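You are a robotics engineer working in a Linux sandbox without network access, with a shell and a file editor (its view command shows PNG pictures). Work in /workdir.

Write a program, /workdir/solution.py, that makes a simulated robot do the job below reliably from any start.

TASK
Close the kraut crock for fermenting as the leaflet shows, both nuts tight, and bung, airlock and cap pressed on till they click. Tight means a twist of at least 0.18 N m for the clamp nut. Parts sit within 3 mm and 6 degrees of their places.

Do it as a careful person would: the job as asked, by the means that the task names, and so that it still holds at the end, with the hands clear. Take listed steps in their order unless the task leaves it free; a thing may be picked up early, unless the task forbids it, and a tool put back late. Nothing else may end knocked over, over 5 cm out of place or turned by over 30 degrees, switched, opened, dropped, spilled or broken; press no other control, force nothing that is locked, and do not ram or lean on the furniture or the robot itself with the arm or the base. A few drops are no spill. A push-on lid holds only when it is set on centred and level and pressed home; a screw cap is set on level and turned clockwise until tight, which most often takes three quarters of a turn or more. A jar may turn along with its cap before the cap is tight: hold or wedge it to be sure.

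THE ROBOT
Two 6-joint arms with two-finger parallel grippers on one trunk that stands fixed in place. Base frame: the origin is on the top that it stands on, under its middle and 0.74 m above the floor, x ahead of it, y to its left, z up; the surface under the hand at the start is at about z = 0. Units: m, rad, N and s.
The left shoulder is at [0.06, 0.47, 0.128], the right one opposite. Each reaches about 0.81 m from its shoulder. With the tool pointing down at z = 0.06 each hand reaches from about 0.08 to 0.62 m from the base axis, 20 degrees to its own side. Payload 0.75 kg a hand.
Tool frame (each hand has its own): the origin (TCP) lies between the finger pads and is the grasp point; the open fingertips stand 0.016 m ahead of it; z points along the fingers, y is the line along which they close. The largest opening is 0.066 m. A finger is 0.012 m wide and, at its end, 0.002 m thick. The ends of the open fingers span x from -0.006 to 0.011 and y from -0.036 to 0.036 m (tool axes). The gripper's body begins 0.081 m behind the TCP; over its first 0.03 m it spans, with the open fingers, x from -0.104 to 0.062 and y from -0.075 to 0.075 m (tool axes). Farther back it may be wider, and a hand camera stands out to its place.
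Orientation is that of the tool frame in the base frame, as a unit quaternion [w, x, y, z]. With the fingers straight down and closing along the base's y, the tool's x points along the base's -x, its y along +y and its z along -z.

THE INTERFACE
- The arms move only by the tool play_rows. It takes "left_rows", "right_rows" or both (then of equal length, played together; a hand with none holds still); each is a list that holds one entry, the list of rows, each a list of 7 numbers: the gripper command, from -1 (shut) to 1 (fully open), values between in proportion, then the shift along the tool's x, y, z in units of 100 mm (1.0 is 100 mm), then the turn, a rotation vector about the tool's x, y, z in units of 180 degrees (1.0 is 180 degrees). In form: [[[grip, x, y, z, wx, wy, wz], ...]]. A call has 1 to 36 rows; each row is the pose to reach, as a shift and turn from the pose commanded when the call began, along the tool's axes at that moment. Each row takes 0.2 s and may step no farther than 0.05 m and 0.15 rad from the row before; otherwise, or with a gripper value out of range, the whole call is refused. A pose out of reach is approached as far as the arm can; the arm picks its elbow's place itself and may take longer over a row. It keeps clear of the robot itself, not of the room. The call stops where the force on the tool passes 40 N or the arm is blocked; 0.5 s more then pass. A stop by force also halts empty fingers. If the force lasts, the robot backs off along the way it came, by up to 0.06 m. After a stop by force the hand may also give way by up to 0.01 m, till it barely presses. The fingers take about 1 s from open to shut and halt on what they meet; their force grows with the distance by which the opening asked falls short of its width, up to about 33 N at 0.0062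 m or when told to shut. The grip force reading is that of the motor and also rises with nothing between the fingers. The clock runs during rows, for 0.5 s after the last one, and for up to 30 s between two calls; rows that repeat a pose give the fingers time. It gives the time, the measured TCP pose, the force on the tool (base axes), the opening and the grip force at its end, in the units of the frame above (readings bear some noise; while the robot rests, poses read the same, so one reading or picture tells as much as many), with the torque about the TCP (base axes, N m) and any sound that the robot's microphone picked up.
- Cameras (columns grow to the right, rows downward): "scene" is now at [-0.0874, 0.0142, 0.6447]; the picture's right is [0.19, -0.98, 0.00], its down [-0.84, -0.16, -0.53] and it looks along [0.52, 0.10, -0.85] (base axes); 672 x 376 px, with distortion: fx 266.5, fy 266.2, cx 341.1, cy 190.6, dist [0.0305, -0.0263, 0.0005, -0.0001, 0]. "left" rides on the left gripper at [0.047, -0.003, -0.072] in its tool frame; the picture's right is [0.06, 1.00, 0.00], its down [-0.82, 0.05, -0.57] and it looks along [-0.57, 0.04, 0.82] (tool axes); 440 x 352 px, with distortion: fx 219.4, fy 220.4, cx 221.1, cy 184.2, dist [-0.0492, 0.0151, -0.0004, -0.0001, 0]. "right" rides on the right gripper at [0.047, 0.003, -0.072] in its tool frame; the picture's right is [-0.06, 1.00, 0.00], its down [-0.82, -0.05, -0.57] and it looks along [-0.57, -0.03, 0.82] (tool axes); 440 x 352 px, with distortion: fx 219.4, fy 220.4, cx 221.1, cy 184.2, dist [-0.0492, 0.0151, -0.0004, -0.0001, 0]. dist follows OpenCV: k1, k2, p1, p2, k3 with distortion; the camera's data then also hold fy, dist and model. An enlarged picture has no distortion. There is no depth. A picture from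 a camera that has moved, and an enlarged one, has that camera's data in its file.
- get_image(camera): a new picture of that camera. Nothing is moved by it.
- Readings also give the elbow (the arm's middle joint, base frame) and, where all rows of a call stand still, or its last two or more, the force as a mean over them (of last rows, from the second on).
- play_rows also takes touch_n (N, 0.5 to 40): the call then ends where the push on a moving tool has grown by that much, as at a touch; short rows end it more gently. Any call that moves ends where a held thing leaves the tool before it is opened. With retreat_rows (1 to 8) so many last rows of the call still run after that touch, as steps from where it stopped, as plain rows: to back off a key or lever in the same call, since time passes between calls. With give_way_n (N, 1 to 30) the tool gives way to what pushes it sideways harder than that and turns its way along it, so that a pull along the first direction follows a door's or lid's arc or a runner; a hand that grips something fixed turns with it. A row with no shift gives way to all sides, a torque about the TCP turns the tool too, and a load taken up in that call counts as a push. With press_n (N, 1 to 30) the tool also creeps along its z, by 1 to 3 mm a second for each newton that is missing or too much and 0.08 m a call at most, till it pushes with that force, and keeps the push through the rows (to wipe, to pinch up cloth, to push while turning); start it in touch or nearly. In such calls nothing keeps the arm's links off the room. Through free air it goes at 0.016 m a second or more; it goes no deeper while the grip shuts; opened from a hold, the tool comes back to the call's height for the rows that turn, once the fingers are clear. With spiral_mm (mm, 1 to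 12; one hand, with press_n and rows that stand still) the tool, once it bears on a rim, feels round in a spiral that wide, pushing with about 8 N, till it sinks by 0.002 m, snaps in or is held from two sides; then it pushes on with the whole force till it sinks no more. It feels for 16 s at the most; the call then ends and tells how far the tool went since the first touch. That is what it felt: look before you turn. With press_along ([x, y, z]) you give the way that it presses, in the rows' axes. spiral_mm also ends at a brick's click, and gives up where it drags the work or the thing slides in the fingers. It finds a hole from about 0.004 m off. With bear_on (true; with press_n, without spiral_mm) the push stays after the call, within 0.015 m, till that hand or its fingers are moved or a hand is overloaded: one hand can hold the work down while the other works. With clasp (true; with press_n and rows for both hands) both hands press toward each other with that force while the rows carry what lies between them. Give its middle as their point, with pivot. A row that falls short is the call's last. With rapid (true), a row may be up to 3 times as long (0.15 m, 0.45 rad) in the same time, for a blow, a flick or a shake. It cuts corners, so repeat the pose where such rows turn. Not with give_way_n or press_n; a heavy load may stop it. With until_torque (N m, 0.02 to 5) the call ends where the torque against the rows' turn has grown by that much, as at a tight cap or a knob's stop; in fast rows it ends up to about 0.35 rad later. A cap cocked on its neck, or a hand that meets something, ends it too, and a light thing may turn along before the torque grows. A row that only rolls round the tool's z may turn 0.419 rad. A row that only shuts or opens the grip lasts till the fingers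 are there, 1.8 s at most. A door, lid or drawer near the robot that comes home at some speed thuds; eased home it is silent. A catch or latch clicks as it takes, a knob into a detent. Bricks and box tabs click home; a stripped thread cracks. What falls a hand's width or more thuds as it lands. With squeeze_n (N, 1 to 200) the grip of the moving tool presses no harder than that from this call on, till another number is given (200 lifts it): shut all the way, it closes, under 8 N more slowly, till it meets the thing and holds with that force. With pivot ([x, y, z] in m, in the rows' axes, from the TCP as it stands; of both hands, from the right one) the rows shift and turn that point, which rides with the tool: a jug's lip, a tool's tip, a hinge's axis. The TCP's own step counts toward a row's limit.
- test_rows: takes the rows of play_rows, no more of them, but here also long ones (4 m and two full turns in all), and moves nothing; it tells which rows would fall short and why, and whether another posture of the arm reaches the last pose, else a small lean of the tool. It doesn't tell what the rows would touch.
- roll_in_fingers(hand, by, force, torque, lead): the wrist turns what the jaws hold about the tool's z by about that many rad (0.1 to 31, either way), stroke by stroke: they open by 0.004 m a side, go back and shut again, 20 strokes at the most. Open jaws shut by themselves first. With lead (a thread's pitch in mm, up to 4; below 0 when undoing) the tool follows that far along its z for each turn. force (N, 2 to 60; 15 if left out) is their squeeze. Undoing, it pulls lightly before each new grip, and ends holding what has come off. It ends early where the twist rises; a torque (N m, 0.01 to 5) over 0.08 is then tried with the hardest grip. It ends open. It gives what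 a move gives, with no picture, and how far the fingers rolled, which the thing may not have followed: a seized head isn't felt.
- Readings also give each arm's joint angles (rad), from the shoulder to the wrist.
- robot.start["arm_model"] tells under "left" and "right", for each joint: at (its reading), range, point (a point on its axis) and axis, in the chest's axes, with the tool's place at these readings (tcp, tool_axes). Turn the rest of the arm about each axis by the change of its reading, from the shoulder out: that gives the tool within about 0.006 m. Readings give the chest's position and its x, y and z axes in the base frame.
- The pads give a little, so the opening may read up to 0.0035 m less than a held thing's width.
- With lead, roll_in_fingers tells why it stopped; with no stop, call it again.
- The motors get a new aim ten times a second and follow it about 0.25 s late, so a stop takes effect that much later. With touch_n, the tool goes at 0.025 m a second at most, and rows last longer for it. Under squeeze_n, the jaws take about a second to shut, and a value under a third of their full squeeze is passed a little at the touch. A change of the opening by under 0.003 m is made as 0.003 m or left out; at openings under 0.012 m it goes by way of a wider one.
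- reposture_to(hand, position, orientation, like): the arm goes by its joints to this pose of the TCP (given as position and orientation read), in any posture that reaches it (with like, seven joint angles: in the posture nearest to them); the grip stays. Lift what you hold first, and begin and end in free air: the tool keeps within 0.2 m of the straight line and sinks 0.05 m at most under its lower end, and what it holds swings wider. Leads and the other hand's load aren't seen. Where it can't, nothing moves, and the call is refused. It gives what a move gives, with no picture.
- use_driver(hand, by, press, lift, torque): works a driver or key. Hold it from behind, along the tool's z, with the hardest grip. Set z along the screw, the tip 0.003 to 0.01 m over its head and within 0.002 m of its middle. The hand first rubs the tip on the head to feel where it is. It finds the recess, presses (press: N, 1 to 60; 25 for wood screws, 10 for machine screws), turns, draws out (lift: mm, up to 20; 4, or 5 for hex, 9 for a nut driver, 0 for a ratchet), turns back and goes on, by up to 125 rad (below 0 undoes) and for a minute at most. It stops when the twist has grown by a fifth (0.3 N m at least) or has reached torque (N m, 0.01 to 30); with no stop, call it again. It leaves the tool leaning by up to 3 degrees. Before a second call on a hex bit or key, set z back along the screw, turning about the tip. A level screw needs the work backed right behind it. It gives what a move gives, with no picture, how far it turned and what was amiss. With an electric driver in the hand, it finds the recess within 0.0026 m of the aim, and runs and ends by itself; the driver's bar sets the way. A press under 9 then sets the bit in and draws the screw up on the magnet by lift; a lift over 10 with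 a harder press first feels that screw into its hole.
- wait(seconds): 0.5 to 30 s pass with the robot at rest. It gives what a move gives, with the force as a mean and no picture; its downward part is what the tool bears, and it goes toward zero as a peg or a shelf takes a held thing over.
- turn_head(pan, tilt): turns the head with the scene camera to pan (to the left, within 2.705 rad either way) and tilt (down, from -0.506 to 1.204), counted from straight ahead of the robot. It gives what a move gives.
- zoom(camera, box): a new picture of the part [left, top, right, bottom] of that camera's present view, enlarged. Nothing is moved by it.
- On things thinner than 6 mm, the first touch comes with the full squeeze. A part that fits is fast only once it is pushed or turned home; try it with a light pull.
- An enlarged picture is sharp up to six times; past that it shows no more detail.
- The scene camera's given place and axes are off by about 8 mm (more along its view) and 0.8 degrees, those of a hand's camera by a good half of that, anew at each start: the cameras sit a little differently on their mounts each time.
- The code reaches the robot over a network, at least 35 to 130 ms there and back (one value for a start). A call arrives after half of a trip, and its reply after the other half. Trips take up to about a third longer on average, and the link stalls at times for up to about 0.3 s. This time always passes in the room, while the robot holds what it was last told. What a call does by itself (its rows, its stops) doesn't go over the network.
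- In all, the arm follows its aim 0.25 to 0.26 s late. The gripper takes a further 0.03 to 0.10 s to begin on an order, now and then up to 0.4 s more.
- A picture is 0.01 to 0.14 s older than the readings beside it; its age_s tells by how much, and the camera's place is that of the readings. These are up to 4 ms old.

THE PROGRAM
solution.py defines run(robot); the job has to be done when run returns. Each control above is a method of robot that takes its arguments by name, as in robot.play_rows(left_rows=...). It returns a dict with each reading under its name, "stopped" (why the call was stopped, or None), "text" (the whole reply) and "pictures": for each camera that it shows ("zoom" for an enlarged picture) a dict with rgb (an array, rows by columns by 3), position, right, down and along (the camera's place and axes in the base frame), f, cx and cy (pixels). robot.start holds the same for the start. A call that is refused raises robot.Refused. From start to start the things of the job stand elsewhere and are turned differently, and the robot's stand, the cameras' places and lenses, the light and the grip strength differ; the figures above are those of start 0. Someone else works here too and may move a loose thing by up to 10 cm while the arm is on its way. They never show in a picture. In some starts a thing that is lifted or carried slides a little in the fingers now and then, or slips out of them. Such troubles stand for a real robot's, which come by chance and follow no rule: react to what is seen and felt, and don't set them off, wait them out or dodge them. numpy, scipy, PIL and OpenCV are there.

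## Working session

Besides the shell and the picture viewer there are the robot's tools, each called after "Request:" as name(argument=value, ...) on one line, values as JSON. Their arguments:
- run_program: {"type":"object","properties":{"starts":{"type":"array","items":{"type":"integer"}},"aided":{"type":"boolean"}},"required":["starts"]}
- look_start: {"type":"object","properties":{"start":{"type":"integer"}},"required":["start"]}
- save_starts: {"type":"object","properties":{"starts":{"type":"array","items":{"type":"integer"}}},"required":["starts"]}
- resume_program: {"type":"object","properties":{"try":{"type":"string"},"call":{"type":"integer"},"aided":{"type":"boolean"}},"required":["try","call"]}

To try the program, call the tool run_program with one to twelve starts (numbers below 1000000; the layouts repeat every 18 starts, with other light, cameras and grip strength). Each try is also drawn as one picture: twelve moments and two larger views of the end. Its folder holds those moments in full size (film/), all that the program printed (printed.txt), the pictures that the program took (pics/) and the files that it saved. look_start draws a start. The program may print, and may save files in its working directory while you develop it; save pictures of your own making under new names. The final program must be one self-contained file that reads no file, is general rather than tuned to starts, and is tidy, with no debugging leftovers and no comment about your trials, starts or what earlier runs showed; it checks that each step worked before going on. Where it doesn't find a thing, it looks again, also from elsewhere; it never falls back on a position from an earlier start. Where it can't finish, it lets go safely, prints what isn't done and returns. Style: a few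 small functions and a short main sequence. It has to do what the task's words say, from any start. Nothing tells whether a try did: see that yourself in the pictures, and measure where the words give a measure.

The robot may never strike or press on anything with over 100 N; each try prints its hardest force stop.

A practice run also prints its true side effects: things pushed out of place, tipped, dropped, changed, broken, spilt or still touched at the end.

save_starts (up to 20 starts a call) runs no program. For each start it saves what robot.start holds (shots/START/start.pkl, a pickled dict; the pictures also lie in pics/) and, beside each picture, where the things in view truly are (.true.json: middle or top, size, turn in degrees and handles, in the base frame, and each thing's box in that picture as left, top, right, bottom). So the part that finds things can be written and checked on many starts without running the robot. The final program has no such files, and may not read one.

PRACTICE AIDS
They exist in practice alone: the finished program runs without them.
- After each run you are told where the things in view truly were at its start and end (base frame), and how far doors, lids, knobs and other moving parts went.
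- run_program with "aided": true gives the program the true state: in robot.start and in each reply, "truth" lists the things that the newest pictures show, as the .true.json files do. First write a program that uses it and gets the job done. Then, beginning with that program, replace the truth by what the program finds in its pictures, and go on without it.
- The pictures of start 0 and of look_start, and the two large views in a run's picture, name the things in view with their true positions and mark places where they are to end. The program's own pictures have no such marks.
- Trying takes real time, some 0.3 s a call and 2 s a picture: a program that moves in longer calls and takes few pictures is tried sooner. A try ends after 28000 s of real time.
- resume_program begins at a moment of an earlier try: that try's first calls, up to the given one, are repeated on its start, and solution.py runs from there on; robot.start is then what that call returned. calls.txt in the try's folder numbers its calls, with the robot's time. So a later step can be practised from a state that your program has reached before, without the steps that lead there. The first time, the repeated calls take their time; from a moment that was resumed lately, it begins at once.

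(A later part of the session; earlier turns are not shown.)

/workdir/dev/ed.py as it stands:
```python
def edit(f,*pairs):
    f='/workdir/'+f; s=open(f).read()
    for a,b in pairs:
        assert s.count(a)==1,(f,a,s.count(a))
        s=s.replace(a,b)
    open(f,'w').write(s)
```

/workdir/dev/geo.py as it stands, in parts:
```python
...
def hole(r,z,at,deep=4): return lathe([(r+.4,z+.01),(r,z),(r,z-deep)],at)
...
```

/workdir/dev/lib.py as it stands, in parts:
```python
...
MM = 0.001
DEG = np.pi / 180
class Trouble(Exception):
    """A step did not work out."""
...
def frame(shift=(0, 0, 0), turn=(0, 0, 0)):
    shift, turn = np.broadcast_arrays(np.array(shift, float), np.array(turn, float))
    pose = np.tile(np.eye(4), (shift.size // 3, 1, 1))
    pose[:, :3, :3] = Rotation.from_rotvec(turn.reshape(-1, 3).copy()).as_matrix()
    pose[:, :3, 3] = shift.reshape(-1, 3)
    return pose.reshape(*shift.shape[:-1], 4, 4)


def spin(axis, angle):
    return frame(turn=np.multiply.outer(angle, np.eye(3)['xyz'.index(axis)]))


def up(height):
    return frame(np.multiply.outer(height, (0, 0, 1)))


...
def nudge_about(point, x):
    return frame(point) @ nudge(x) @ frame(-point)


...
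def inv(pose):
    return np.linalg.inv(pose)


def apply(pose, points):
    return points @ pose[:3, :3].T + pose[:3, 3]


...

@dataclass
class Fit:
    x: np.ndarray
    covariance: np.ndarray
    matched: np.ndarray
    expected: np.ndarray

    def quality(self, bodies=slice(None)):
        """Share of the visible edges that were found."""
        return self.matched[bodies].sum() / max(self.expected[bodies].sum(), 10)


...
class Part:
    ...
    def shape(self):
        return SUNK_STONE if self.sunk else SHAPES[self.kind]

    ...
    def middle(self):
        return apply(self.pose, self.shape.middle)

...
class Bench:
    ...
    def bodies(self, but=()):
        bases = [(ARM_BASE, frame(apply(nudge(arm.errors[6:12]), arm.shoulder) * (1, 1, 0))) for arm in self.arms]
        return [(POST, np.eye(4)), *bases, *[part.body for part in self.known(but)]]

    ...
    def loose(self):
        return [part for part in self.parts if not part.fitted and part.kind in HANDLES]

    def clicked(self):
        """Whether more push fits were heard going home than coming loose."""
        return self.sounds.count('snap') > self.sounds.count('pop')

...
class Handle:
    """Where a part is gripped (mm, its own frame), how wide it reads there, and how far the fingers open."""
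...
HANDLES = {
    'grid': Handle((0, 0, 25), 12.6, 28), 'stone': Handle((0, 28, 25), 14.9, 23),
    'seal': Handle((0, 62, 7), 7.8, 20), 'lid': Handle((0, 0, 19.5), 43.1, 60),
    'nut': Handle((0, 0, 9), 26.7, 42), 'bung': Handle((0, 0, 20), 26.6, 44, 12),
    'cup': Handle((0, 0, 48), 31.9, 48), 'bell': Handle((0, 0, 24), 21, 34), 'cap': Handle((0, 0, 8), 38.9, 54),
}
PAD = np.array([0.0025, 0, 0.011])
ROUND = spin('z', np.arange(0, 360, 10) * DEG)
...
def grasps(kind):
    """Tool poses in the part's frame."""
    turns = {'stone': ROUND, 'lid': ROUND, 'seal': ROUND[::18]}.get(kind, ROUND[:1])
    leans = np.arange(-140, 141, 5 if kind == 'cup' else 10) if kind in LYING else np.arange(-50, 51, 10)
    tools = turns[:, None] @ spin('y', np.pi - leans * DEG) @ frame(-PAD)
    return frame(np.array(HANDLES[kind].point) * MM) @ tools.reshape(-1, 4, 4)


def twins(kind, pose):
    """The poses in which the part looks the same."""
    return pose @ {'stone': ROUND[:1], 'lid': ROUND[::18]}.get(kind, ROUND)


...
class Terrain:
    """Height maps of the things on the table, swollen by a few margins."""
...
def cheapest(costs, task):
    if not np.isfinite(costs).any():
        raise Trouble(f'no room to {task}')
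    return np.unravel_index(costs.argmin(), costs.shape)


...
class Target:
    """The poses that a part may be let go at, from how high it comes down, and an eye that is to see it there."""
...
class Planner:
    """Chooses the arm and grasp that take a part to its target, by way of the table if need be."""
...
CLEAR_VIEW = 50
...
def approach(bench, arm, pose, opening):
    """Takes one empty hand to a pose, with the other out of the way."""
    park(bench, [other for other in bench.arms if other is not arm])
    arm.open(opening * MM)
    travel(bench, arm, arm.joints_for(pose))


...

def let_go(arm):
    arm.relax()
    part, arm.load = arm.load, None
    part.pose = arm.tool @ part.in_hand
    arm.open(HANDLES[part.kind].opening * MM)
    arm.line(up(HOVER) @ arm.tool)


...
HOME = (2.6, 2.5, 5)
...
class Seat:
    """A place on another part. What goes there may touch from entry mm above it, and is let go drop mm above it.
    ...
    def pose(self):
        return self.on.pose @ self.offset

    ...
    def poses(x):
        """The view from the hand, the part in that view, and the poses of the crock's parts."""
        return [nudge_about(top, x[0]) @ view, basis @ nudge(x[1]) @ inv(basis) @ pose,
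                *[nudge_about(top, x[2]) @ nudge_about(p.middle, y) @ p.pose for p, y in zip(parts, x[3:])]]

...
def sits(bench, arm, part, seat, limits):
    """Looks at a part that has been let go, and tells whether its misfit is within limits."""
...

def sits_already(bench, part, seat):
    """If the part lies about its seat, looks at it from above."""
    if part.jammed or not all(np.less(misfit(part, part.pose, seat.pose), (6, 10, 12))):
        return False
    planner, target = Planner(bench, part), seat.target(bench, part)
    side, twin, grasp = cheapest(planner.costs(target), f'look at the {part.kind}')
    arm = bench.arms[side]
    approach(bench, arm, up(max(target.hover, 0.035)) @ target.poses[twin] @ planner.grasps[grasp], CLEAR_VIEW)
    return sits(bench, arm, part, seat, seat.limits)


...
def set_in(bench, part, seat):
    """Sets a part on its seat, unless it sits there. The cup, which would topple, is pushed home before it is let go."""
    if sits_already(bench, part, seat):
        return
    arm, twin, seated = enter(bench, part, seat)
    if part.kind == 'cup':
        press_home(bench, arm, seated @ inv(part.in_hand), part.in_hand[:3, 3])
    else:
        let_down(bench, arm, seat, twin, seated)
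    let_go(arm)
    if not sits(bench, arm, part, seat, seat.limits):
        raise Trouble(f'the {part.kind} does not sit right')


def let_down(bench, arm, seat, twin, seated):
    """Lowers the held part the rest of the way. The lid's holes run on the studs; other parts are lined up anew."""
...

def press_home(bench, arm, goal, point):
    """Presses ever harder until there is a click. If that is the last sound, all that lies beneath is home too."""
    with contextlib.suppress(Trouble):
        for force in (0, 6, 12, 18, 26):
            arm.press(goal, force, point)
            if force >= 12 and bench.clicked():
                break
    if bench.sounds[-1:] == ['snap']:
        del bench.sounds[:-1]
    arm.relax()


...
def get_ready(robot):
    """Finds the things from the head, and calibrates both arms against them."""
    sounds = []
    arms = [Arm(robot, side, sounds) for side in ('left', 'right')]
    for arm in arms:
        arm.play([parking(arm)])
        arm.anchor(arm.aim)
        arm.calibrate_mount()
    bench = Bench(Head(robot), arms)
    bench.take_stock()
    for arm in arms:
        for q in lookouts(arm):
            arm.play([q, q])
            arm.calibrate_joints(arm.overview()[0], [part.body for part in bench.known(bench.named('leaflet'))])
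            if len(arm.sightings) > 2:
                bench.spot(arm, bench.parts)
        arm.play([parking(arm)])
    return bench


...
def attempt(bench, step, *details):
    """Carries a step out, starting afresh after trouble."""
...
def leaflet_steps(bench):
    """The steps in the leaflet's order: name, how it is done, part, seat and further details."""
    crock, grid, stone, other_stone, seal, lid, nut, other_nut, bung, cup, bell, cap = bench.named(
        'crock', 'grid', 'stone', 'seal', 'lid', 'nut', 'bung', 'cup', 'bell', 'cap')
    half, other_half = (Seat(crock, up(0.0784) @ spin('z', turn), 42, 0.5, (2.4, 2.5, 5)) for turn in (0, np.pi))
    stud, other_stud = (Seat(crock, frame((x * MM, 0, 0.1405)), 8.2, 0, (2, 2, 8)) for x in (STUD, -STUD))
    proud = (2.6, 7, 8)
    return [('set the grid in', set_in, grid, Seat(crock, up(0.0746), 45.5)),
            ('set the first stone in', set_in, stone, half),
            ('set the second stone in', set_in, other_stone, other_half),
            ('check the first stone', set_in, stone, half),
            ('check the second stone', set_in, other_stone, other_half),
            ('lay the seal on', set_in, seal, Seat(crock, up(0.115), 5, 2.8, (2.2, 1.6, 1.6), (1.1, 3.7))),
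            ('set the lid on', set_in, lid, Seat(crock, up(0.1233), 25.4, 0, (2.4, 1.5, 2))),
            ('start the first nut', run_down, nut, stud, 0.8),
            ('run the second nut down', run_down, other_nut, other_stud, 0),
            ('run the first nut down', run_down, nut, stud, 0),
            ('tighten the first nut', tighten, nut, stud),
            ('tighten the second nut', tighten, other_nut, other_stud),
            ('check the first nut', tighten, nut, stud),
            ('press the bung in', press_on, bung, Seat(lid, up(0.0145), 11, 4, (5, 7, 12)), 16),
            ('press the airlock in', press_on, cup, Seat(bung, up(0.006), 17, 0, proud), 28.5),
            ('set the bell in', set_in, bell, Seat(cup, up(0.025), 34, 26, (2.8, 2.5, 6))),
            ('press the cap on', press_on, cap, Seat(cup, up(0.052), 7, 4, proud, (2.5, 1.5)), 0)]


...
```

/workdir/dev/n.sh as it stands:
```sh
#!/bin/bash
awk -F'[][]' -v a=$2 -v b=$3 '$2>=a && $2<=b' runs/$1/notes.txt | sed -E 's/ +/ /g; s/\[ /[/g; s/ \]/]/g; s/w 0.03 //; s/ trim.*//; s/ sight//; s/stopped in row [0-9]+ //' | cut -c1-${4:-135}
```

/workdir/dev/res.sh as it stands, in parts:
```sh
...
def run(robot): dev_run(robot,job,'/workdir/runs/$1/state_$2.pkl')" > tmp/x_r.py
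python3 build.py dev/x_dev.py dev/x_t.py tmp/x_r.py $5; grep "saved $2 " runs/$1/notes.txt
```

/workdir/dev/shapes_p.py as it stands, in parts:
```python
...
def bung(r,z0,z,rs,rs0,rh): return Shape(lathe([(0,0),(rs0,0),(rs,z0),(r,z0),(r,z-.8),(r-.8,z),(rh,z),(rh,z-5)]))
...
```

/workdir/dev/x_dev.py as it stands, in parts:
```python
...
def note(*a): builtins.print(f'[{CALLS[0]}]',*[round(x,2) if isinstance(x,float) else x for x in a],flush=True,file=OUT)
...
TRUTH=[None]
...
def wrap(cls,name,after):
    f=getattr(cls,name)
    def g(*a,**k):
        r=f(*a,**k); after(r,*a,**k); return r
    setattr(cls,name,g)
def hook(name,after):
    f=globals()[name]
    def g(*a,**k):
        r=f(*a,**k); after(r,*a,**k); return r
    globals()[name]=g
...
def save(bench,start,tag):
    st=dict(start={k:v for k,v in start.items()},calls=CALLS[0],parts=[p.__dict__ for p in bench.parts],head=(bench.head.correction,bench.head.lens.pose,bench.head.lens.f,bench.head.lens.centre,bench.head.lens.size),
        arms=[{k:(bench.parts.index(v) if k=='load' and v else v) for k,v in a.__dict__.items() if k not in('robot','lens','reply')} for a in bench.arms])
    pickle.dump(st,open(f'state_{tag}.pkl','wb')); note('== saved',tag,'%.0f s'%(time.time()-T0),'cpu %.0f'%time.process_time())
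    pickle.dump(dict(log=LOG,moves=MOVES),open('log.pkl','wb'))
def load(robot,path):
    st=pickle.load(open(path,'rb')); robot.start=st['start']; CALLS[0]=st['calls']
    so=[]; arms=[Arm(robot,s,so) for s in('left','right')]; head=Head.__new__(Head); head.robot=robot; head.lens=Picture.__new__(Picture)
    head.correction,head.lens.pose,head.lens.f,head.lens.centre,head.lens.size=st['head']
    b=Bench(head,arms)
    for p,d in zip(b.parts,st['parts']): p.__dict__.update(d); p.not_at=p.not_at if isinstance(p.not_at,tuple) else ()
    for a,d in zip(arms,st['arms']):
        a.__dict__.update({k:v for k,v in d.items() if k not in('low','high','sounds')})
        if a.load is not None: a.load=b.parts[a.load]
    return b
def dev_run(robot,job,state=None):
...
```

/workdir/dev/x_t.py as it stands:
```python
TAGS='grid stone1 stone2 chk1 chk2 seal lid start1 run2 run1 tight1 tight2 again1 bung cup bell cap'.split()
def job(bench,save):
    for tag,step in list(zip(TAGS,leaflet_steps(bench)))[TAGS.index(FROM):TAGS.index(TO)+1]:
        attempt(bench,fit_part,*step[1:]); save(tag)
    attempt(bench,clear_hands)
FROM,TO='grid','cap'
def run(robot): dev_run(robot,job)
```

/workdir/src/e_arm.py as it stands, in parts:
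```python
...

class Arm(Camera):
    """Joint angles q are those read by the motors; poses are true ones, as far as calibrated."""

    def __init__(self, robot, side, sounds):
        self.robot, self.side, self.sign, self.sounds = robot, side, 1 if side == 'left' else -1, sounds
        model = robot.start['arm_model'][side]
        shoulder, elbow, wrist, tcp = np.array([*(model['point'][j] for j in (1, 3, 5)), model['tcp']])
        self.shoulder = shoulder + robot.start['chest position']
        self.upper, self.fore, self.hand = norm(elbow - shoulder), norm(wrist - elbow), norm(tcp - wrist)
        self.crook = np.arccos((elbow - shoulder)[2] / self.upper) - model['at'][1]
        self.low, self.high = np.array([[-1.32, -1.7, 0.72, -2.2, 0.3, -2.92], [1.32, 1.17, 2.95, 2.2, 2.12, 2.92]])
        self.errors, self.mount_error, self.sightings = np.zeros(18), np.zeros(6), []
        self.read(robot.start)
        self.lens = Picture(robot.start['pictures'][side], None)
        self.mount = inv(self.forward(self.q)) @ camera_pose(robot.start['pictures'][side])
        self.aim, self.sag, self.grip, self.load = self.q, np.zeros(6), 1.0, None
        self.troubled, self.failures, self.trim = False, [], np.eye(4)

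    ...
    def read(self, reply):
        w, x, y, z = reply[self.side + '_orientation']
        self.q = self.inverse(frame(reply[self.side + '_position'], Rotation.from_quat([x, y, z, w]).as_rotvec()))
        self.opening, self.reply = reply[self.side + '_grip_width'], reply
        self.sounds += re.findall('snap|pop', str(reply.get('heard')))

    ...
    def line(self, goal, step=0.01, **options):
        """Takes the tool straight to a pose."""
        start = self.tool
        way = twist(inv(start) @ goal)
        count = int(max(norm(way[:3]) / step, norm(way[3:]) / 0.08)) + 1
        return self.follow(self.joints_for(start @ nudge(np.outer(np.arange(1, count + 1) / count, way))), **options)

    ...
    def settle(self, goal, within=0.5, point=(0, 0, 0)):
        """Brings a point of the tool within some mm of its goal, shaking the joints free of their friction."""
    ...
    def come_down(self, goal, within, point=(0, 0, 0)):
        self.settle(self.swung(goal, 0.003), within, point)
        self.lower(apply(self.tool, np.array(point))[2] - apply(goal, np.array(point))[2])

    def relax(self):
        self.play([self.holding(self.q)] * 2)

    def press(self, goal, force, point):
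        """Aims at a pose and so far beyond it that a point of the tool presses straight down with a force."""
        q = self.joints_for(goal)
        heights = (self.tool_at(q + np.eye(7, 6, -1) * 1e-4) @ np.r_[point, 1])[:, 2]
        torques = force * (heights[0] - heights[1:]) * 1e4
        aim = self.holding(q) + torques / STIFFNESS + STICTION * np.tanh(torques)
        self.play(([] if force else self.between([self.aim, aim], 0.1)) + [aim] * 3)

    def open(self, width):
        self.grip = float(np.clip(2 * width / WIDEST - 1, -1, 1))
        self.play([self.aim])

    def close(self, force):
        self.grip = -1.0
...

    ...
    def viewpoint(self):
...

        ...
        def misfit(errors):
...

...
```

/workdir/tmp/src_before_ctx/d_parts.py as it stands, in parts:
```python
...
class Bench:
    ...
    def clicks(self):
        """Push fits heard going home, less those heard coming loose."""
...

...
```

```bash
cd /workdir; grep -h "heard" runs/0[34]*/notes.txt | sed -E 's/.*heard: //' | sort | uniq -c; sed -n 120,303p src/d_parts.py
```

```text
     23 pop
    135 snap
def from_above(pictures, colour, height):
    """Map over AREA of where the pictures show a colour, and of where they see at all."""
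    points = np.dstack([AREA, AREA[..., 0] * 0 + height])
    alike, seen = np.zeros((2, *AREA.shape[:2]), np.float32)
    for picture in pictures:
        if picture.tints is None:
            picture.tints = tints(picture)
        uv = picture.pixels(np.eye(4), points)[0]
        shown = (sample(picture.screen, uv) > 8) & ((uv > 0) & (uv < picture.size)).all(2)
        alike += shown * sample((abs(picture.tints - colour[:3]) < colour[3:]).all(2).astype(np.float32), uv)
        seen += shown
    return alike / np.maximum(seen, 1), seen > 0


def sightings(part, pictures):
    """Places where a patch of the part's colour and size lies on the table, the likeliest first."""
    shape = part.shape
    alike, seen = from_above(pictures, COLOURS[part.kind], shape.middle[2])
    other = np.maximum(alike, seen - from_above(pictures, TABLE, shape.middle[2])[0])
    span = int(shape.radius * 1.5 / CELL) + 5
    r = np.hypot(*np.mgrid[-span:span + 1, -span:span + 1]) * CELL / (shape.radius + CELL)
    ring = (r > 1.15) & (r <= r[0, span])
    area = shape.area / (3 if part.kind == 'cup' else 1)
    score = np.minimum(cv2.filter2D(alike, -1, (r < 1) * (1 - 0.3 * r * r)) * CELL ** 2 / area, 1.2)
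    score *= np.maximum(0, 1 - 1.3 * cv2.filter2D(other, -1, ring / ring.sum())) ** 2 * OPEN_TABLE
    for _ in range(3):
        if score.max() < 0.12:
            return
        distance = norm(AREA - AREA[np.unravel_index(score.argmax(), score.shape)])
        score[distance < max(shape.radius, 0.03)] = 0
        yield np.r_[np.average(AREA[distance < shape.radius], 0, alike[distance < shape.radius] + 1e-6), shape.middle[2]]


class Bench:
    """All that is known about the things on the table."""

    def __init__(self, head, arms):
        self.head, self.arms, self.sounds = head, arms, arms[0].sounds
        kinds = 'leaflet crock holder lid grid seal stone stone cap bell nut nut bung cup'
        self.parts = [Part(kind) for kind in kinds.split()]
        self.crock = self.named('crock')[0]

    def named(self, *kinds):
        return [part for kind in kinds for part in self.parts if part.kind == kind]

    def known(self, but=()):
        return [part for part in self.parts if part.pose is not None and part not in but]

    def bodies(self, but=()):
        bases = [(ARM_BASE, frame(apply(nudge(arm.errors[6:12]), arm.shoulder) * (1, 1, 0))) for arm in self.arms]
        return [(POST, np.eye(4)), *bases, *[part.body for part in self.known(but)]]

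    def assembly(self, but=None):
        """The crock and the parts that show on it."""
        hidden = [but] + self.named('grid', 'stone') * self.named('lid')[0].fitted
        return [self.crock] + [part for part in self.parts if part.fitted and part not in hidden]

    def loose(self):
        return [part for part in self.parts if not part.fitted and part.kind in HANDLES]

    def clicked(self):
        """Whether more push fits were heard going home than coming loose."""
        return self.sounds.count('snap') > self.sounds.count('pop')

    def move_crock(self, motion):
        for part in self.known(self.named('leaflet')):
            if part.middle[2] > 0.06:
                part.pose = motion @ part.pose

    def find_leaflet(self, doubt):
        """The leaflet stands somewhere at the back, facing the robot; doubt is that of the table's height in mm."""
        picture, leaflet = self.head.whole(), self.named('leaflet')[0]
        picture.hide_behind(self.bodies([leaflet]), 2)
        groups = [[frame((x, y, 0), (0, 0, yaw * DEG)) for y in (0, -0.15, 0.15) for yaw in range(-105, -74, 3)]
                  for x in (0.58, 0.65, 0.72)]
        pose, quality = locate(picture, leaflet, groups, 0.1, spread([60, 60, doubt], [doubt / 8, doubt / 8, 5]))
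        if quality > 0.5:
            leaflet.pose = pose

    def identify(self, part, camera, position, doubt):
        """Looks closely at a position, and takes the part's pose from there if its outline fits."""
        picture = camera.close_up(position, part.shape.radius + 0.015)
        if camera in self.arms:
            camera.masked(picture)
        picture.hide_behind(self.bodies([part]), 2)
        sigma = spread([30, 30, doubt], [doubt / 8, doubt / 8, 6])
        pose, quality = locate(picture, part, part.rests(position), 0.012 + part.shape.radius / 4, sigma)
        uv = picture.pixels(pose, part.shape.cloud)[0]
        if quality > part.least_quality and ((uv > 0) & (uv < picture.size)).all(1).mean() > 0.7:
            part.pose, part.at_crock = pose, False
            return True
        return False

    def spot(self, camera, parts, doubt=2.0, pictures=None):
        """Looks for those of the parts that have no pose."""
        missing = [part for part in parts if part.pose is None and part.kind in COLOURS]
        if missing:
            pictures = pictures or camera.overview()
            for picture in pictures:
                picture.hide_behind(self.bodies())
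        for part in missing:
            places = [place for place in sightings(part, pictures)
                      if camera is not self.head or all(norm(place - wrong) > 0.02 for wrong in part.not_at)]
            if any(self.identify(part, camera, place, doubt) for place in places):
                for picture in pictures:
                    picture.hide_behind([part.body])

    def crock_motion(self, picture, parts, reach, widest):
        """How the crock has slid and turned (by up to some degrees) in a picture, and the fit's quality."""
        def slid(motion, reach):
            poses, quality = measure(picture, [[(part.shape, motion @ part.pose) for part in parts]],
                                     motion @ self.crock.pose @ up(0.13), reach,
                                     spread([reach / MM, reach / MM, 0.05], [0.005, 0.005, 3]))
            return poses[0] @ inv(self.crock.pose), quality

        motion, quality = slid(np.eye(4), reach)
        turn = best_turn(picture, [(part.shape, motion @ part.pose) for part in parts], widest) if widest else np.eye(4)
        return (motion, quality) if turn[0, 0] > 0.9999 else max((motion, quality), slid(turn @ motion, 0.006), key=lambda f: f[1])

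    def follow_crock(self):
        """Measures the crock, with all that is on it, from the head; searches round about if it has moved."""
        for reach in (0.012, 0.11, 0.012):
            picture = self.head.close_up(apply(self.crock.pose, np.array([0, 0, 0.1])), 0.09 + reach)
            motion, quality = self.crock_motion(picture, self.assembly(), reach, 90)
            if quality > 0.5 or reach > 0.1:
                self.move_crock(motion)
            if quality > 0.5 and reach < 0.1:
                return
        raise Trouble('the crock is not to be seen')

    def find_on_crock(self, part, seat):
        """Looks from the head for a part in or near its seat, across it, or where its colour shows on the lid."""
        picture, (lid,) = self.head.close_up(apply(self.crock.pose, np.array([0, 0, 0.14])), 0.11), self.named('lid')
        picture.hide_behind([other.body for other in self.assembly(but=part)], 1)
        searches = [([seat.pose], 0), (askew(seat.pose @ up(0.004)), 0)]
        if lid.fitted:
            top = apply(seat.on.pose, seat.on.shape.cloud)[:, 2].max()
            on_lid = picture.depths([lid.body]) < np.minimum(picture.screen + 0.003, 8)
            patch = cv2.blur(np.float32(coloured(picture, part) & on_lid), (15, 15))
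            spot = picture.on_level(np.array(cv2.minMaxLoc(patch)[3], float), LID_TOP + part.shape.middle[2])
            searches += [(up(top) @ poses, 0.15 * (part.kind == 'bell')) for poses in part.rests(seat.pose[:3, 3])[1:]]
            searches += [(up(LID_TOP) @ poses, 0) for poses in part.rests(spot)] * int(patch.max() > 0.7)
        best = 0.6 if part.kind == 'stone' else 0.4
        for poses, bonus in searches:
            pose, quality = locate(picture, part, [poses], 0.012, spread([8, 8, 1], [2, 2, 5]))
            if quality * (1 + bonus) > best and (part.kind == 'cup' or has_colour(picture, part, pose)):
                part.pose, best = pose, quality * (1 + bonus)

    def refresh(self):
        """Forgets loose parts where the head sees bare table (but not the clear cup), and looks for the missing."""
        pictures = self.head.overview()
        bare = from_above(pictures, TABLE, 0.005)[0]
        for part in self.loose():
            if part.pose is not None and part.middle[2] < 0.06 and part.kind != 'cup':
                i, j = np.rint((apply(part.pose, part.shape.cloud)[:, :2] - AREA[0, 0]) / CELL).astype(int).T
                if bare[i.clip(0, len(bare) - 1), j.clip(0, bare.shape[1] - 1)].mean() > 0.8:
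                    part.pose = None
        self.spot(self.head, self.loose(), pictures=pictures)

    def level(self):
        """Corrects the head camera's height and tilt so that the large things stand upright on z = 0."""
        rows = [np.eye(3, 4) / (0.015, 0.014, 0.014, 1)]
        for part in self.known(self.named('leaflet')):
            rows.append(np.r_[1, part.middle[:2], part.pose[2, 3]] * part.shape.radius / 0.06 / MM)
            rows.append(np.c_[np.eye(2, 3, 1), -part.pose[:2, 2]] * part.shape.radius / 0.1 / (0.4 * DEG))
        height, along_x, along_y = least_squares(lambda p: np.vstack(rows) @ np.r_[p, -1], np.zeros(3), loss='soft_l1').x
        correction = frame((0, 0, -height), (-along_y, along_x, 0))
        self.head.correction = correction @ self.head.correction
        for part in self.known():
            eye, middle = self.head.viewpoint[:3, 3], apply(correction, part.middle)
            part.stand_at(eye + (middle - eye) * (part.shape.middle[2] - eye[2]) / (middle[2] - eye[2]))

    def take_stock(self):
        """Levels the head camera by the large things, then looks for the rest."""
        large = self.named('crock', 'holder', 'lid', 'grid')
        self.find_leaflet(12)
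        self.spot(self.head, large, doubt=12)
        self.level()
        for part in large:
            if part.pose is not None:
                self.identify(part, self.head, part.middle, 6)
        self.level()
        self.find_leaflet(3)
        self.spot(self.head, self.parts)
```

```bash
cd /workdir; dev/n.sh 044_start130 195 215 900; cat dev/ed.py; cat build.py
```

```text
[195] stone l 0.82 0.83 own 0.83/0.92 [-1.4 30.9 94.3] mis [2. 0.7 0.9]
[195] == saved stone1 349 s cpu 56
[208] PRINT trying again: matmul: Input operand 1 does not have enough dimensions (has 0, gufunc core with signature (n?,k),(k,m?)->(n?,m?) requires 1)
[208] EXC y", line 1886, in g
def edit(f,*pairs):
    f='/workdir/'+f; s=open(f).read()
    for a,b in pairs:
        assert s.count(a)==1,(f,a,s.count(a))
        s=s.replace(a,b)
    open(f,'w').write(s)
import sys,glob
src=''.join(open(f).read() for f in sorted(glob.glob('/workdir/src/[a-z]_*.py')))
open('/workdir/dev/lib.py','w').write(src)
open('/workdir/solution.py','w').write(src+''.join('\n\n'+open(f).read() for f in sys.argv[1:]))
```

```bash
cd /workdir; grep -A16 'EXC' runs/044_start130/notes.txt | head -30; grep -h -o "trying again: .*" runs/04[04]*/notes.txt | cut -c1-70 | sort | uniq -c | sort -rn
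```

```text
[208] EXC y", line 1886, in g
    r=f(*a,**k); after(r,*a,**k); return r
                 ~~~~~^^^^^^^^^^
  File "solution.py", line 1927, in <lambda>
    hook('pick',lambda r,bench,part,move:note('picked',part.kind,move.arm.side,'cost %.1f lean %.0f'%(move.cost,180-tilt(move.arm.tool)/DEG),'w %.1f'%(move.arm.opening*1e3),twist(move.grasp@part.in_hand)/spread(1,1)))
                                                                                                                                                                                   ~~~~~~~~~~^~~~~~~~~~~~~
ValueError: matmul: Input operand 1 does not have enough dimensions (has 0, gufunc core with signature (n?,k),(k,m?)->(n?,m?) requires 1)

[232] picked stone left cost 4.2 lean 19 w 14.6 [ 0.  -0.4  1.1 -0.6 -0.1  0.4]
[263] picked stone left cost 1.1 lean 10 w 14.6 [-0.4 -0.4  2.6 -0.1  0.  -0.6]
[269]  sight stone l 0.7 0.8 own 0.84/0.97 [ -1.1 -28.6 145.8] mis [ 1.4 52.2  0.4] trim [-0.  -0.2 -0.4]
[272]  sight stone l 0.7 0.82 own 0.84/0.94 [ -1.7 -29.9 142.4] mis [ 1.7 48.7  0.5] trim [-0.1 -0.3 -0.7]
[279]  sight stone l 0.72 0.86 own 0.81/0.93 [ -0.3 -29.4 138.5] mis [ 0.3 44.8  0.6] trim [-0.1 -0.1 -0.6]
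[289]  sight stone l 0.71 0.85 own 0.90/0.89 [  0.1 -29.1 126.9] mis [ 0.5 33.3  1.7] trim [ 0.4 -0.2 -0.5]
[292]  sight stone l 0.56 0.81 own 0.76/0.36 [  0.2 -28.5 103.9] mis [ 1.1 10.2  0.3] trim [-0.1  0.2 -0.4]
[303]  sight stone l 0.55 0.81 own 0.62/1.00 [ -0.4 -29.8  94.6] mis [0.5 0.9 0.5] trim [-0.2  0.  -0.5]
[309]  sight stone l 0.68 0.81 own 0.76/0.94 [ -1.  -29.9  94. ] mis [1.1 0.4 0.8] trim [ 0.6 -0.1 -0.5]
     12 trying again: the stone does not sit right
     12 trying again: the cup lies otherwise than it seemed
     12 trying again: the cap did not click
      6 trying again: the cup is not to be found
      6 trying again: the cap is not to be found
      6 trying again: the bell is not seen at the crock
      6 trying again: no way to grip the cap where it seems to be
      4 trying again: the stone is not where it was
      4 trying again: the nut is not where it was
      4 trying again: the cup is not where it was
      4 trying again: no way to grip the bell where it seems to be
      3 trying again: the stone has shifted too far in the fingers
      3 trying again: the nut is not to be found
      3 trying again: the nut does not get tight
      3 trying again: the cup is not seen at the crock
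      2 trying again: the stone lies otherwise than it seemed
      2 trying again: the nut is not seen at the crock
      2 trying again: the nut does not sit right
      2 trying again: the bung is not where it was
      2 trying again: no clear way for the arm
      2 trying again: missed the seal
      1 trying again: the seal does not sit right
      1 trying again: the nut lies otherwise than it seemed
      1 trying again: the nut does not go in
      1 trying again: the cap is not where it was
      1 trying again: the bung is not seen at the crock
      1 trying again: the arm was held up: stopped in row 6 (right hand): the 
      1 trying again: the arm was held up: stopped in row 5 (right hand): the 
      1 trying again: the arm was held up: stopped in row 14 (right hand): the
      1 trying again: the arm was held up: stopped in row 13 (right hand): the
      1 trying again: no way to move the nut
      1 trying again: no room to set the cup down as it is held
      1 trying again: missed the cup
      1 trying again: missed the cap
      1 trying again: missed the bell
      1 trying again: matmul: Input operand 1 does not have enough dimensions 
```

```bash
cd /workdir; cp -r src tmp/src_044; grep -n "sounds" src/*.py; python3 - <<'E'
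import sys; sys.path.insert(0,'dev'); from ed import edit
edit('src/e_arm.py',
('''class Arm(Camera):''','''@dataclass
class Ear:
    """Counts the push fits that were heard going home, less those heard coming loose."""
    fits: int = 0

    def listen(self, reply):
        heard = str(reply.get('heard'))
        self.fits += heard.count('snap') - heard.count('pop')


class Arm(Camera):'''),
('''side, sounds):
        self.robot, self.side, self.sign, self.sounds = robot, side, 1 if side == 'left' else -1, sounds''','''side, ear):
        self.robot, self.side, self.sign, self.ear = robot, side, 1 if side == 'left' else -1, ear'''),
("        self.sounds += re.findall('snap|pop', str(reply.get('heard')))","        self.ear.listen(reply)"))
edit('src/d_parts.py',
("self.head, self.arms, self.sounds = head, arms, arms[0].sounds","self.head, self.arms, self.ear = head, arms, arms[0].ear"),
('''    def clicked(self):
        """Whether more push fits were heard going home than coming loose."""
        return self.sounds.count('snap') > self.sounds.count('pop')
''','''    def clicked(self, part):
        """Whether a push fit and all those beneath it were heard going home."""
        return self.ear.fits >= PUSH_FITS[part.kind]
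'''),
('''class Bench:''','''PUSH_FITS = {'bung': 1, 'cup': 2, 'cap': 3}


class Bench:'''))
edit('src/z_main.py',
('''    sounds = []
    arms = [Arm(robot, side, sounds) for''','''    ear = Ear()
    arms = [Arm(robot, side, ear) for'''),
('''    proud = (2.6, 7, 8)
''','''    socket = Seat(bung, up(0.006), 17, 0, (2.6, 7, 8))
'''),
('''(5, 7, 12)), 16),
            ('press the airlock in', press_on, cup, Seat(bung, up(0.006), 17, 0, proud), 28.5),
''','''(5, 7, 12))),
            ('press the airlock in', press_on, cup, socket),
'''),
('''            ('press the cap on', press_on, cap, Seat(cup, up(0.052), 7, 4, proud, (2.5, 1.5)), 0)]''',
'''            ('check the airlock', press_again, cup, socket),
            ('press the cap on', press_on, cap, Seat(cup, up(0.052), 7, 4, (2.6, 7, 8), (2.5, 1.5)))]'''))
edit('src/g_handling.py',
('''def let_go(arm):
    arm.relax()
''','''def let_go(arm, relax=True):
    if relax:
        arm.relax()
'''))
s=open('src/h_fitting.py').read()
s=s[:s.index('def press_home')]+'''def press_home(bench, arm, part, goal, point):
    """Presses ever harder until there is a click. It eases off short of a pull, which would draw the bung."""
    with contextlib.suppress(Trouble):
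        for force in (0, 4, 8, 12, 16, 20, 26):
            arm.press(goal, force, point)
            if force and bench.clicked(part):
                break
        arm.press(goal, 2, point)


def press_top(bench, part, seat):
    """Presses on a part's top with the fingertips, which straddle the bung's hole. Gives the arm."""
    leans, opening = np.arange(-40, 41, 5) * DEG, 16 * (part.kind == 'bung')
    tips = np.c_[3.2 - 5 * np.tanh(np.sin(leans) / 0.05), leans * 0, leans * 0 + 16] * MM
    tools = up(2 * part.shape.middle[2]) @ ROUND[:, None] @ spin('y', np.pi - leans) @ frame(-tips)
    target, terrain = Target(seat.pose[None], 0.02, bench.head.viewpoint[:3, 3]), Terrain(bench.bodies([part]))
    costs = np.array([target.costs(arm, seat.pose @ tools, terrain, Handle((), opening, opening)) for arm in bench.arms])
    side, turn, lean = cheapest(costs, f'press on the {part.kind}')
    arm, tool, tip = bench.arms[side], tools[turn, lean], tips[lean]
    approach(bench, arm, up(0.03) @ seat.pose @ tool, CLEAR_VIEW)
    check(bench, arm, part, seat, seat.limits)
    arm.open(opening * MM)
    arm.line(up(0.016) @ seat.pose @ tool)
    arm.settle(up(0.012) @ seat.pose @ tool, 0.8, tip)
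    press_home(bench, arm, part, seat.pose @ tool, tip)
    arm.line(up(0.035) @ seat.pose @ tool)
    return arm


def press_gripped(bench, part, seat):
    """Grips a part where it sits, which keeps it upright, and presses it down. Gives the arm."""
    (arm, grasp), handle = reach_seat(bench, part, seat), HANDLES[part.kind]
    check(bench, arm, part, seat, seat.limits)
    arm.line(up(0.005) @ seat.pose @ grasp)
    arm.come_down(seat.pose @ grasp, 0.5, PAD)
    arm.close(handle.force)
    press_home(bench, arm, part, arm.tool, PAD)
    arm.open(handle.opening * MM)
    arm.line(up(0.035) @ seat.pose @ grasp)
    return arm


def press_again(bench, part, seat):
    """Presses on a part until it and all beneath it have clicked."""
    for _ in range(3):
        if not bench.clicked(part):
            arm = (press_top if part.kind == 'bung' else press_gripped)(bench, part, seat)
            check(bench, arm, part, seat, HOME if bench.clicked(part) else seat.limits)
    if not bench.clicked(part):
        part.fitted, part.jammed = False, True
        raise Trouble(f'the {part.kind} did not click')
    bench.ear.fits = PUSH_FITS[part.kind]


def press_on(bench, part, seat):
    """Sets a part on its seat and presses it on till it clicks."""
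    set_in(bench, part, seat)
    if part.kind != 'cup':
        arm = press_top(bench, part, seat)
        check(bench, arm, part, seat, HOME if bench.clicked(part) else seat.limits)
    press_again(bench, part, seat)


'''
open('src/h_fitting.py','w').write(s)
edit('src/h_fitting.py',
('''def sits_already(bench, part, seat):
    """If the part lies about its seat, looks at it from above."""
    if part.jammed or not all(np.less(misfit(part, part.pose, seat.pose), (6, 10, 12))):
        return False
    planner, target = Planner(bench, part), seat.target(bench, part)
    side, twin, grasp = cheapest(planner.costs(target), f'look at the {part.kind}')
    arm = bench.arms[side]
    approach(bench, arm, up(max(target.hover, 0.035)) @ target.poses[twin] @ planner.grasps[grasp], CLEAR_VIEW)
    return sits(bench, arm, part, seat, seat.limits)
''','''def check(bench, arm, part, seat, limits):
    if not sits(bench, arm, part, seat, limits):
        raise Trouble(f'the {part.kind} does not sit right')


def reach_seat(bench, part, seat):
    """Takes an empty hand over a part that lies about its seat. Gives the arm and its grasp in the seat's frame."""
    planner, target = Planner(bench, part), seat.target(bench, part)
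    side, twin, grasp = cheapest(planner.costs(target), f'reach the {part.kind}')
    approach(bench, bench.arms[side], up(max(target.hover, 0.035)) @ target.poses[twin] @ planner.grasps[grasp], CLEAR_VIEW)
    return bench.arms[side], twins(part.kind, np.eye(4))[twin] @ planner.grasps[grasp]


def sits_already(bench, part, seat):
    """If the part lies about its seat, looks at it from above."""
    if part.jammed or not all(np.less(misfit(part, part.pose, seat.pose), (6, 10, 12))):
        return False
    return sits(bench, reach_seat(bench, part, seat)[0], part, seat, seat.limits)
'''),
('''        press_home(bench, arm, seated @ inv(part.in_hand), part.in_hand[:3, 3])
    else:
        let_down(bench, arm, seat, twin, seated)
    let_go(arm)
    if not sits(bench, arm, part, seat, seat.limits):
        raise Trouble(f'the {part.kind} does not sit right')
''','''        press_home(bench, arm, part, seated @ inv(part.in_hand), part.in_hand[:3, 3])
    else:
        let_down(bench, arm, seat, twin, seated)
    let_go(arm, relax=part.kind != 'cup')
    check(bench, arm, part, seat, seat.limits)
'''))
edit('dev/x_dev.py',("so=[]; arms","so=Ear(st.get('fits',0)); arms"),("('low','high','sounds')","('low','high','sounds','ear')"),("calls=CALLS[0],parts","fits=bench.ear.fits,calls=CALLS[0],parts"),("not in('robot','lens','reply')","not in('robot','lens','reply','ear')"),
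("hook('pick',lambda r,bench,part,move:note(","hook('pick',lambda r,bench,part,move:r and note("))
edit('dev/x_t.py',("bell cap'","bell again2 cap'"))
E
head -22 src/a_geometry.py; grep -n "re\.[a-z]*(" src/*.py | grep -v -E "picture|square|are\." | head
cat > dev/x_pop.py <<'E'
TAGS='grid stone1 stone2 chk1 chk2 seal lid start1 run2 run1 tight1 tight2 again1 bung cup bell again2 cap'.split()
def tr(arm):
    t=arm.reply.get('truth') or TRUTH[0] or []
    return ' '.join('%s %.0f/%s'%(x['name'].split()[-1],x['centre'][2]*1e3,x['tilt']) for x in t if any(x['name'].endswith(k) for k in('bung','cup','cap')) and .13<x['centre'][2]<.23)
def _pressed2(r,a,goal,force,point): note('     ',tr(a))
wrap(Arm,'press',_pressed2)
def grab(bench,part,seat):
    (arm,grasp),handle=reach_seat(bench,part,seat),HANDLES[part.kind]
    check(bench,arm,part,seat,seat.limits)
    arm.line(up(0.005)@seat.pose@grasp); arm.come_down(seat.pose@grasp,.5,PAD); arm.close(handle.force)
    return arm,arm.tool
def release(bench,arm,part,goal):
    arm.open(HANDLES[part.kind].opening*MM); arm.line(up(.035)@goal); note('XP released fits',bench.ear.fits,tr(arm))
def pull(bench,part,seat):
    arm,goal=grab(bench,part,seat); n=bench.ear.fits
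    for h in (1.5,3,5,7,10,14):
        arm.line(up(h*MM)@goal,free=False)
        if bench.ear.fits<n or arm.tool[2,3]-goal[2,3]>.005: break
    note('XP pull',part.kind,h,'popped' if bench.ear.fits<n else 'SILENT','rise %.1f'%((arm.tool[2,3]-goal[2,3])*1e3),tr(arm))
    bench.ear.fits=PUSH_FITS[part.kind]-1
    arm.line(up(.001)@goal,free=False); release(bench,arm,part,goal)
def pry(bench,part,seat):
    global press_home
    keep=press_home
    def ph(bench,arm,part,goal,point):
        n=bench.ear.fits; d=np.array([np.cos(CALLS[0]),np.sin(CALLS[0]),0])
        arm.press(goal,0,point); arm.press(goal,8,point)
        for s in (2,4,6,8):
            arm.press(frame(d*s*MM)@goal,8,point)
            if bench.ear.fits<n: break
        note('XP pry',s,'fits',bench.ear.fits,tr(arm))
        arm.relax()
    press_home=ph
    try: arm=press_top(bench,part,seat)
    finally: press_home=keep
    note('XP pried fits',bench.ear.fits,tr(arm))
def variant(bench,part,seat,name):
    arm,goal=grab(bench,part,seat); c=apply(goal,PAD)
    with contextlib.suppress(Trouble):
        if name=='twist': seq=[nudge_about(c,np.array([0,0,0,0,0,a*DEG]))@goal for a in(0,10,-10,0)]
        if name=='circle': seq=[frame((r*np.cos(a)*MM,r*np.sin(a)*MM,0))@goal for r,a in [(0,0)]+[(2.5,a) for a in np.arange(6)*1.05]+[(0,0)]]
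        if name=='lift':
            arm.line(up(.008)@goal,free=False); arm.line(goal,step=.003,free=False); press_home(bench,arm,part,goal,PAD); seq=[]
        for g in seq:
            arm.press(g,14,PAD)
            if bench.clicked(part): break
        arm.press(goal,2,PAD)
    release(bench,arm,part,goal)
def recover(bench,part,seat,first):
    for name in [first]+[n for n in ('grip','twist','circle','lift','tip') if n!=first and (n!='tip' or part.kind=='cap')]:
        if bench.clicked(part): return
        if name=='grip': arm=press_gripped(bench,part,seat)
        elif name=='tip': arm=press_top(bench,part,seat)
        else: variant(bench,part,seat,name)
        note('XP recover',part.kind,name,'OK' if bench.clicked(part) else 'FAILED',tr(bench.arms[0]))
def job(bench,save):
    for tag,step in zip(TAGS,leaflet_steps(bench)):
        attempt(bench,fit_part,*step[1:]); save(tag)
        part,seat=step[2:4]
        for how,first in {'cup':[(pull,'grip')],'cap':[(pull,'grip'),(pry,'grip'),(pull,'tip'),(pry,'grip'),(pry,'tip'),(pull,'grip')]}.get(tag,[]):
            try: how(bench,part,seat); recover(bench,part,seat,first)
            except Trouble as t:
                note('XP trouble',t)
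                if tag=='cap': return
            save('x')
    attempt(bench,clear_hands)
def run(robot): dev_run(robot,job)
E
sed -i '/^import re$/d' src/a_geometry.py; python3 build.py dev/x_dev.py dev/x_pop.py; python3 -c "import solution"; grep -n "\bre\." dev/lib.py dev/x_dev.py
```

```text
src/d_parts.py:157:        self.head, self.arms, self.sounds = head, arms, arms[0].sounds
src/d_parts.py:182:        return self.sounds.count('snap') > self.sounds.count('pop')
src/e_arm.py:20:    def __init__(self, robot, side, sounds):
src/e_arm.py:21:        self.robot, self.side, self.sign, self.sounds = robot, side, 1 if side == 'left' else -1, sounds
src/e_arm.py:82:        self.sounds += re.findall('snap|pop', str(reply.get('heard')))
src/h_fitting.py:194:    if bench.sounds[-1:] == ['snap']:
src/h_fitting.py:195:        del bench.sounds[:-1]
src/h_fitting.py:228:    bench.sounds.clear()
src/z_main.py:24:    sounds = []
src/z_main.py:25:    arms = [Arm(robot, side, sounds) for side in ('left', 'right')]
"""Closes a kraut crock: grid, stones, seal, lid, nuts, bung, airlock cup, bell and cap.

Parts are found by colour and measured by fitting their outlines to the pictures. Each arm is
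calibrated against them, and each part is lined up with its seat by sight before it goes down.
Poses are 4 x 4 matrices in the base frame; shapes are given in mm.
"""
import contextlib
import copy
import functools
import itertools
import re
from dataclasses import dataclass

import cv2
import numpy as np
from scipy.optimize import least_squares
from scipy.spatial.transform import Rotation

MM = 0.001
DEG = np.pi / 180


src/d_parts.py:146:        if score.max() < 0.12:
src/d_parts.py:148:        distance = norm(AREA - AREA[np.unravel_index(score.argmax(), score.shape)])
```

```bash
cd /workdir; python3 - <<'E'
import sys; sys.path.insert(0,'dev'); from ed import edit
s=open('src/h_fitting.py').read()
s=s[:s.index('def press_again')]+'''def press_on(bench, part, seat):
    """Sets a part on its seat and presses it till it and all beneath it have clicked, unless they have."""
    if part.fitted and bench.clicked(part):
        return
    set_in(bench, part, seat)
    for count in range(4):
        if not bench.clicked(part) or (count == 0 and part.kind != 'cup'):
            gripped = part.kind == 'cup' or (part.kind == 'cap' and count > 0)
            arm = (press_gripped if gripped else press_top)(bench, part, seat)
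            check(bench, arm, part, seat, HOME if bench.clicked(part) else seat.limits)
    if not bench.clicked(part):
        part.fitted, part.jammed = False, True
        raise Trouble(f'the {part.kind} did not click')
    bench.ear.fits = PUSH_FITS[part.kind]


'''
open('src/h_fitting.py','w').write(s)
edit('src/z_main.py',("'check the airlock', press_again,","'check the airlock', press_on,"))
E
python3 build.py dev/x_dev.py dev/x_pop.py; python3 -c "import solution"
```

```text
(no output)
```

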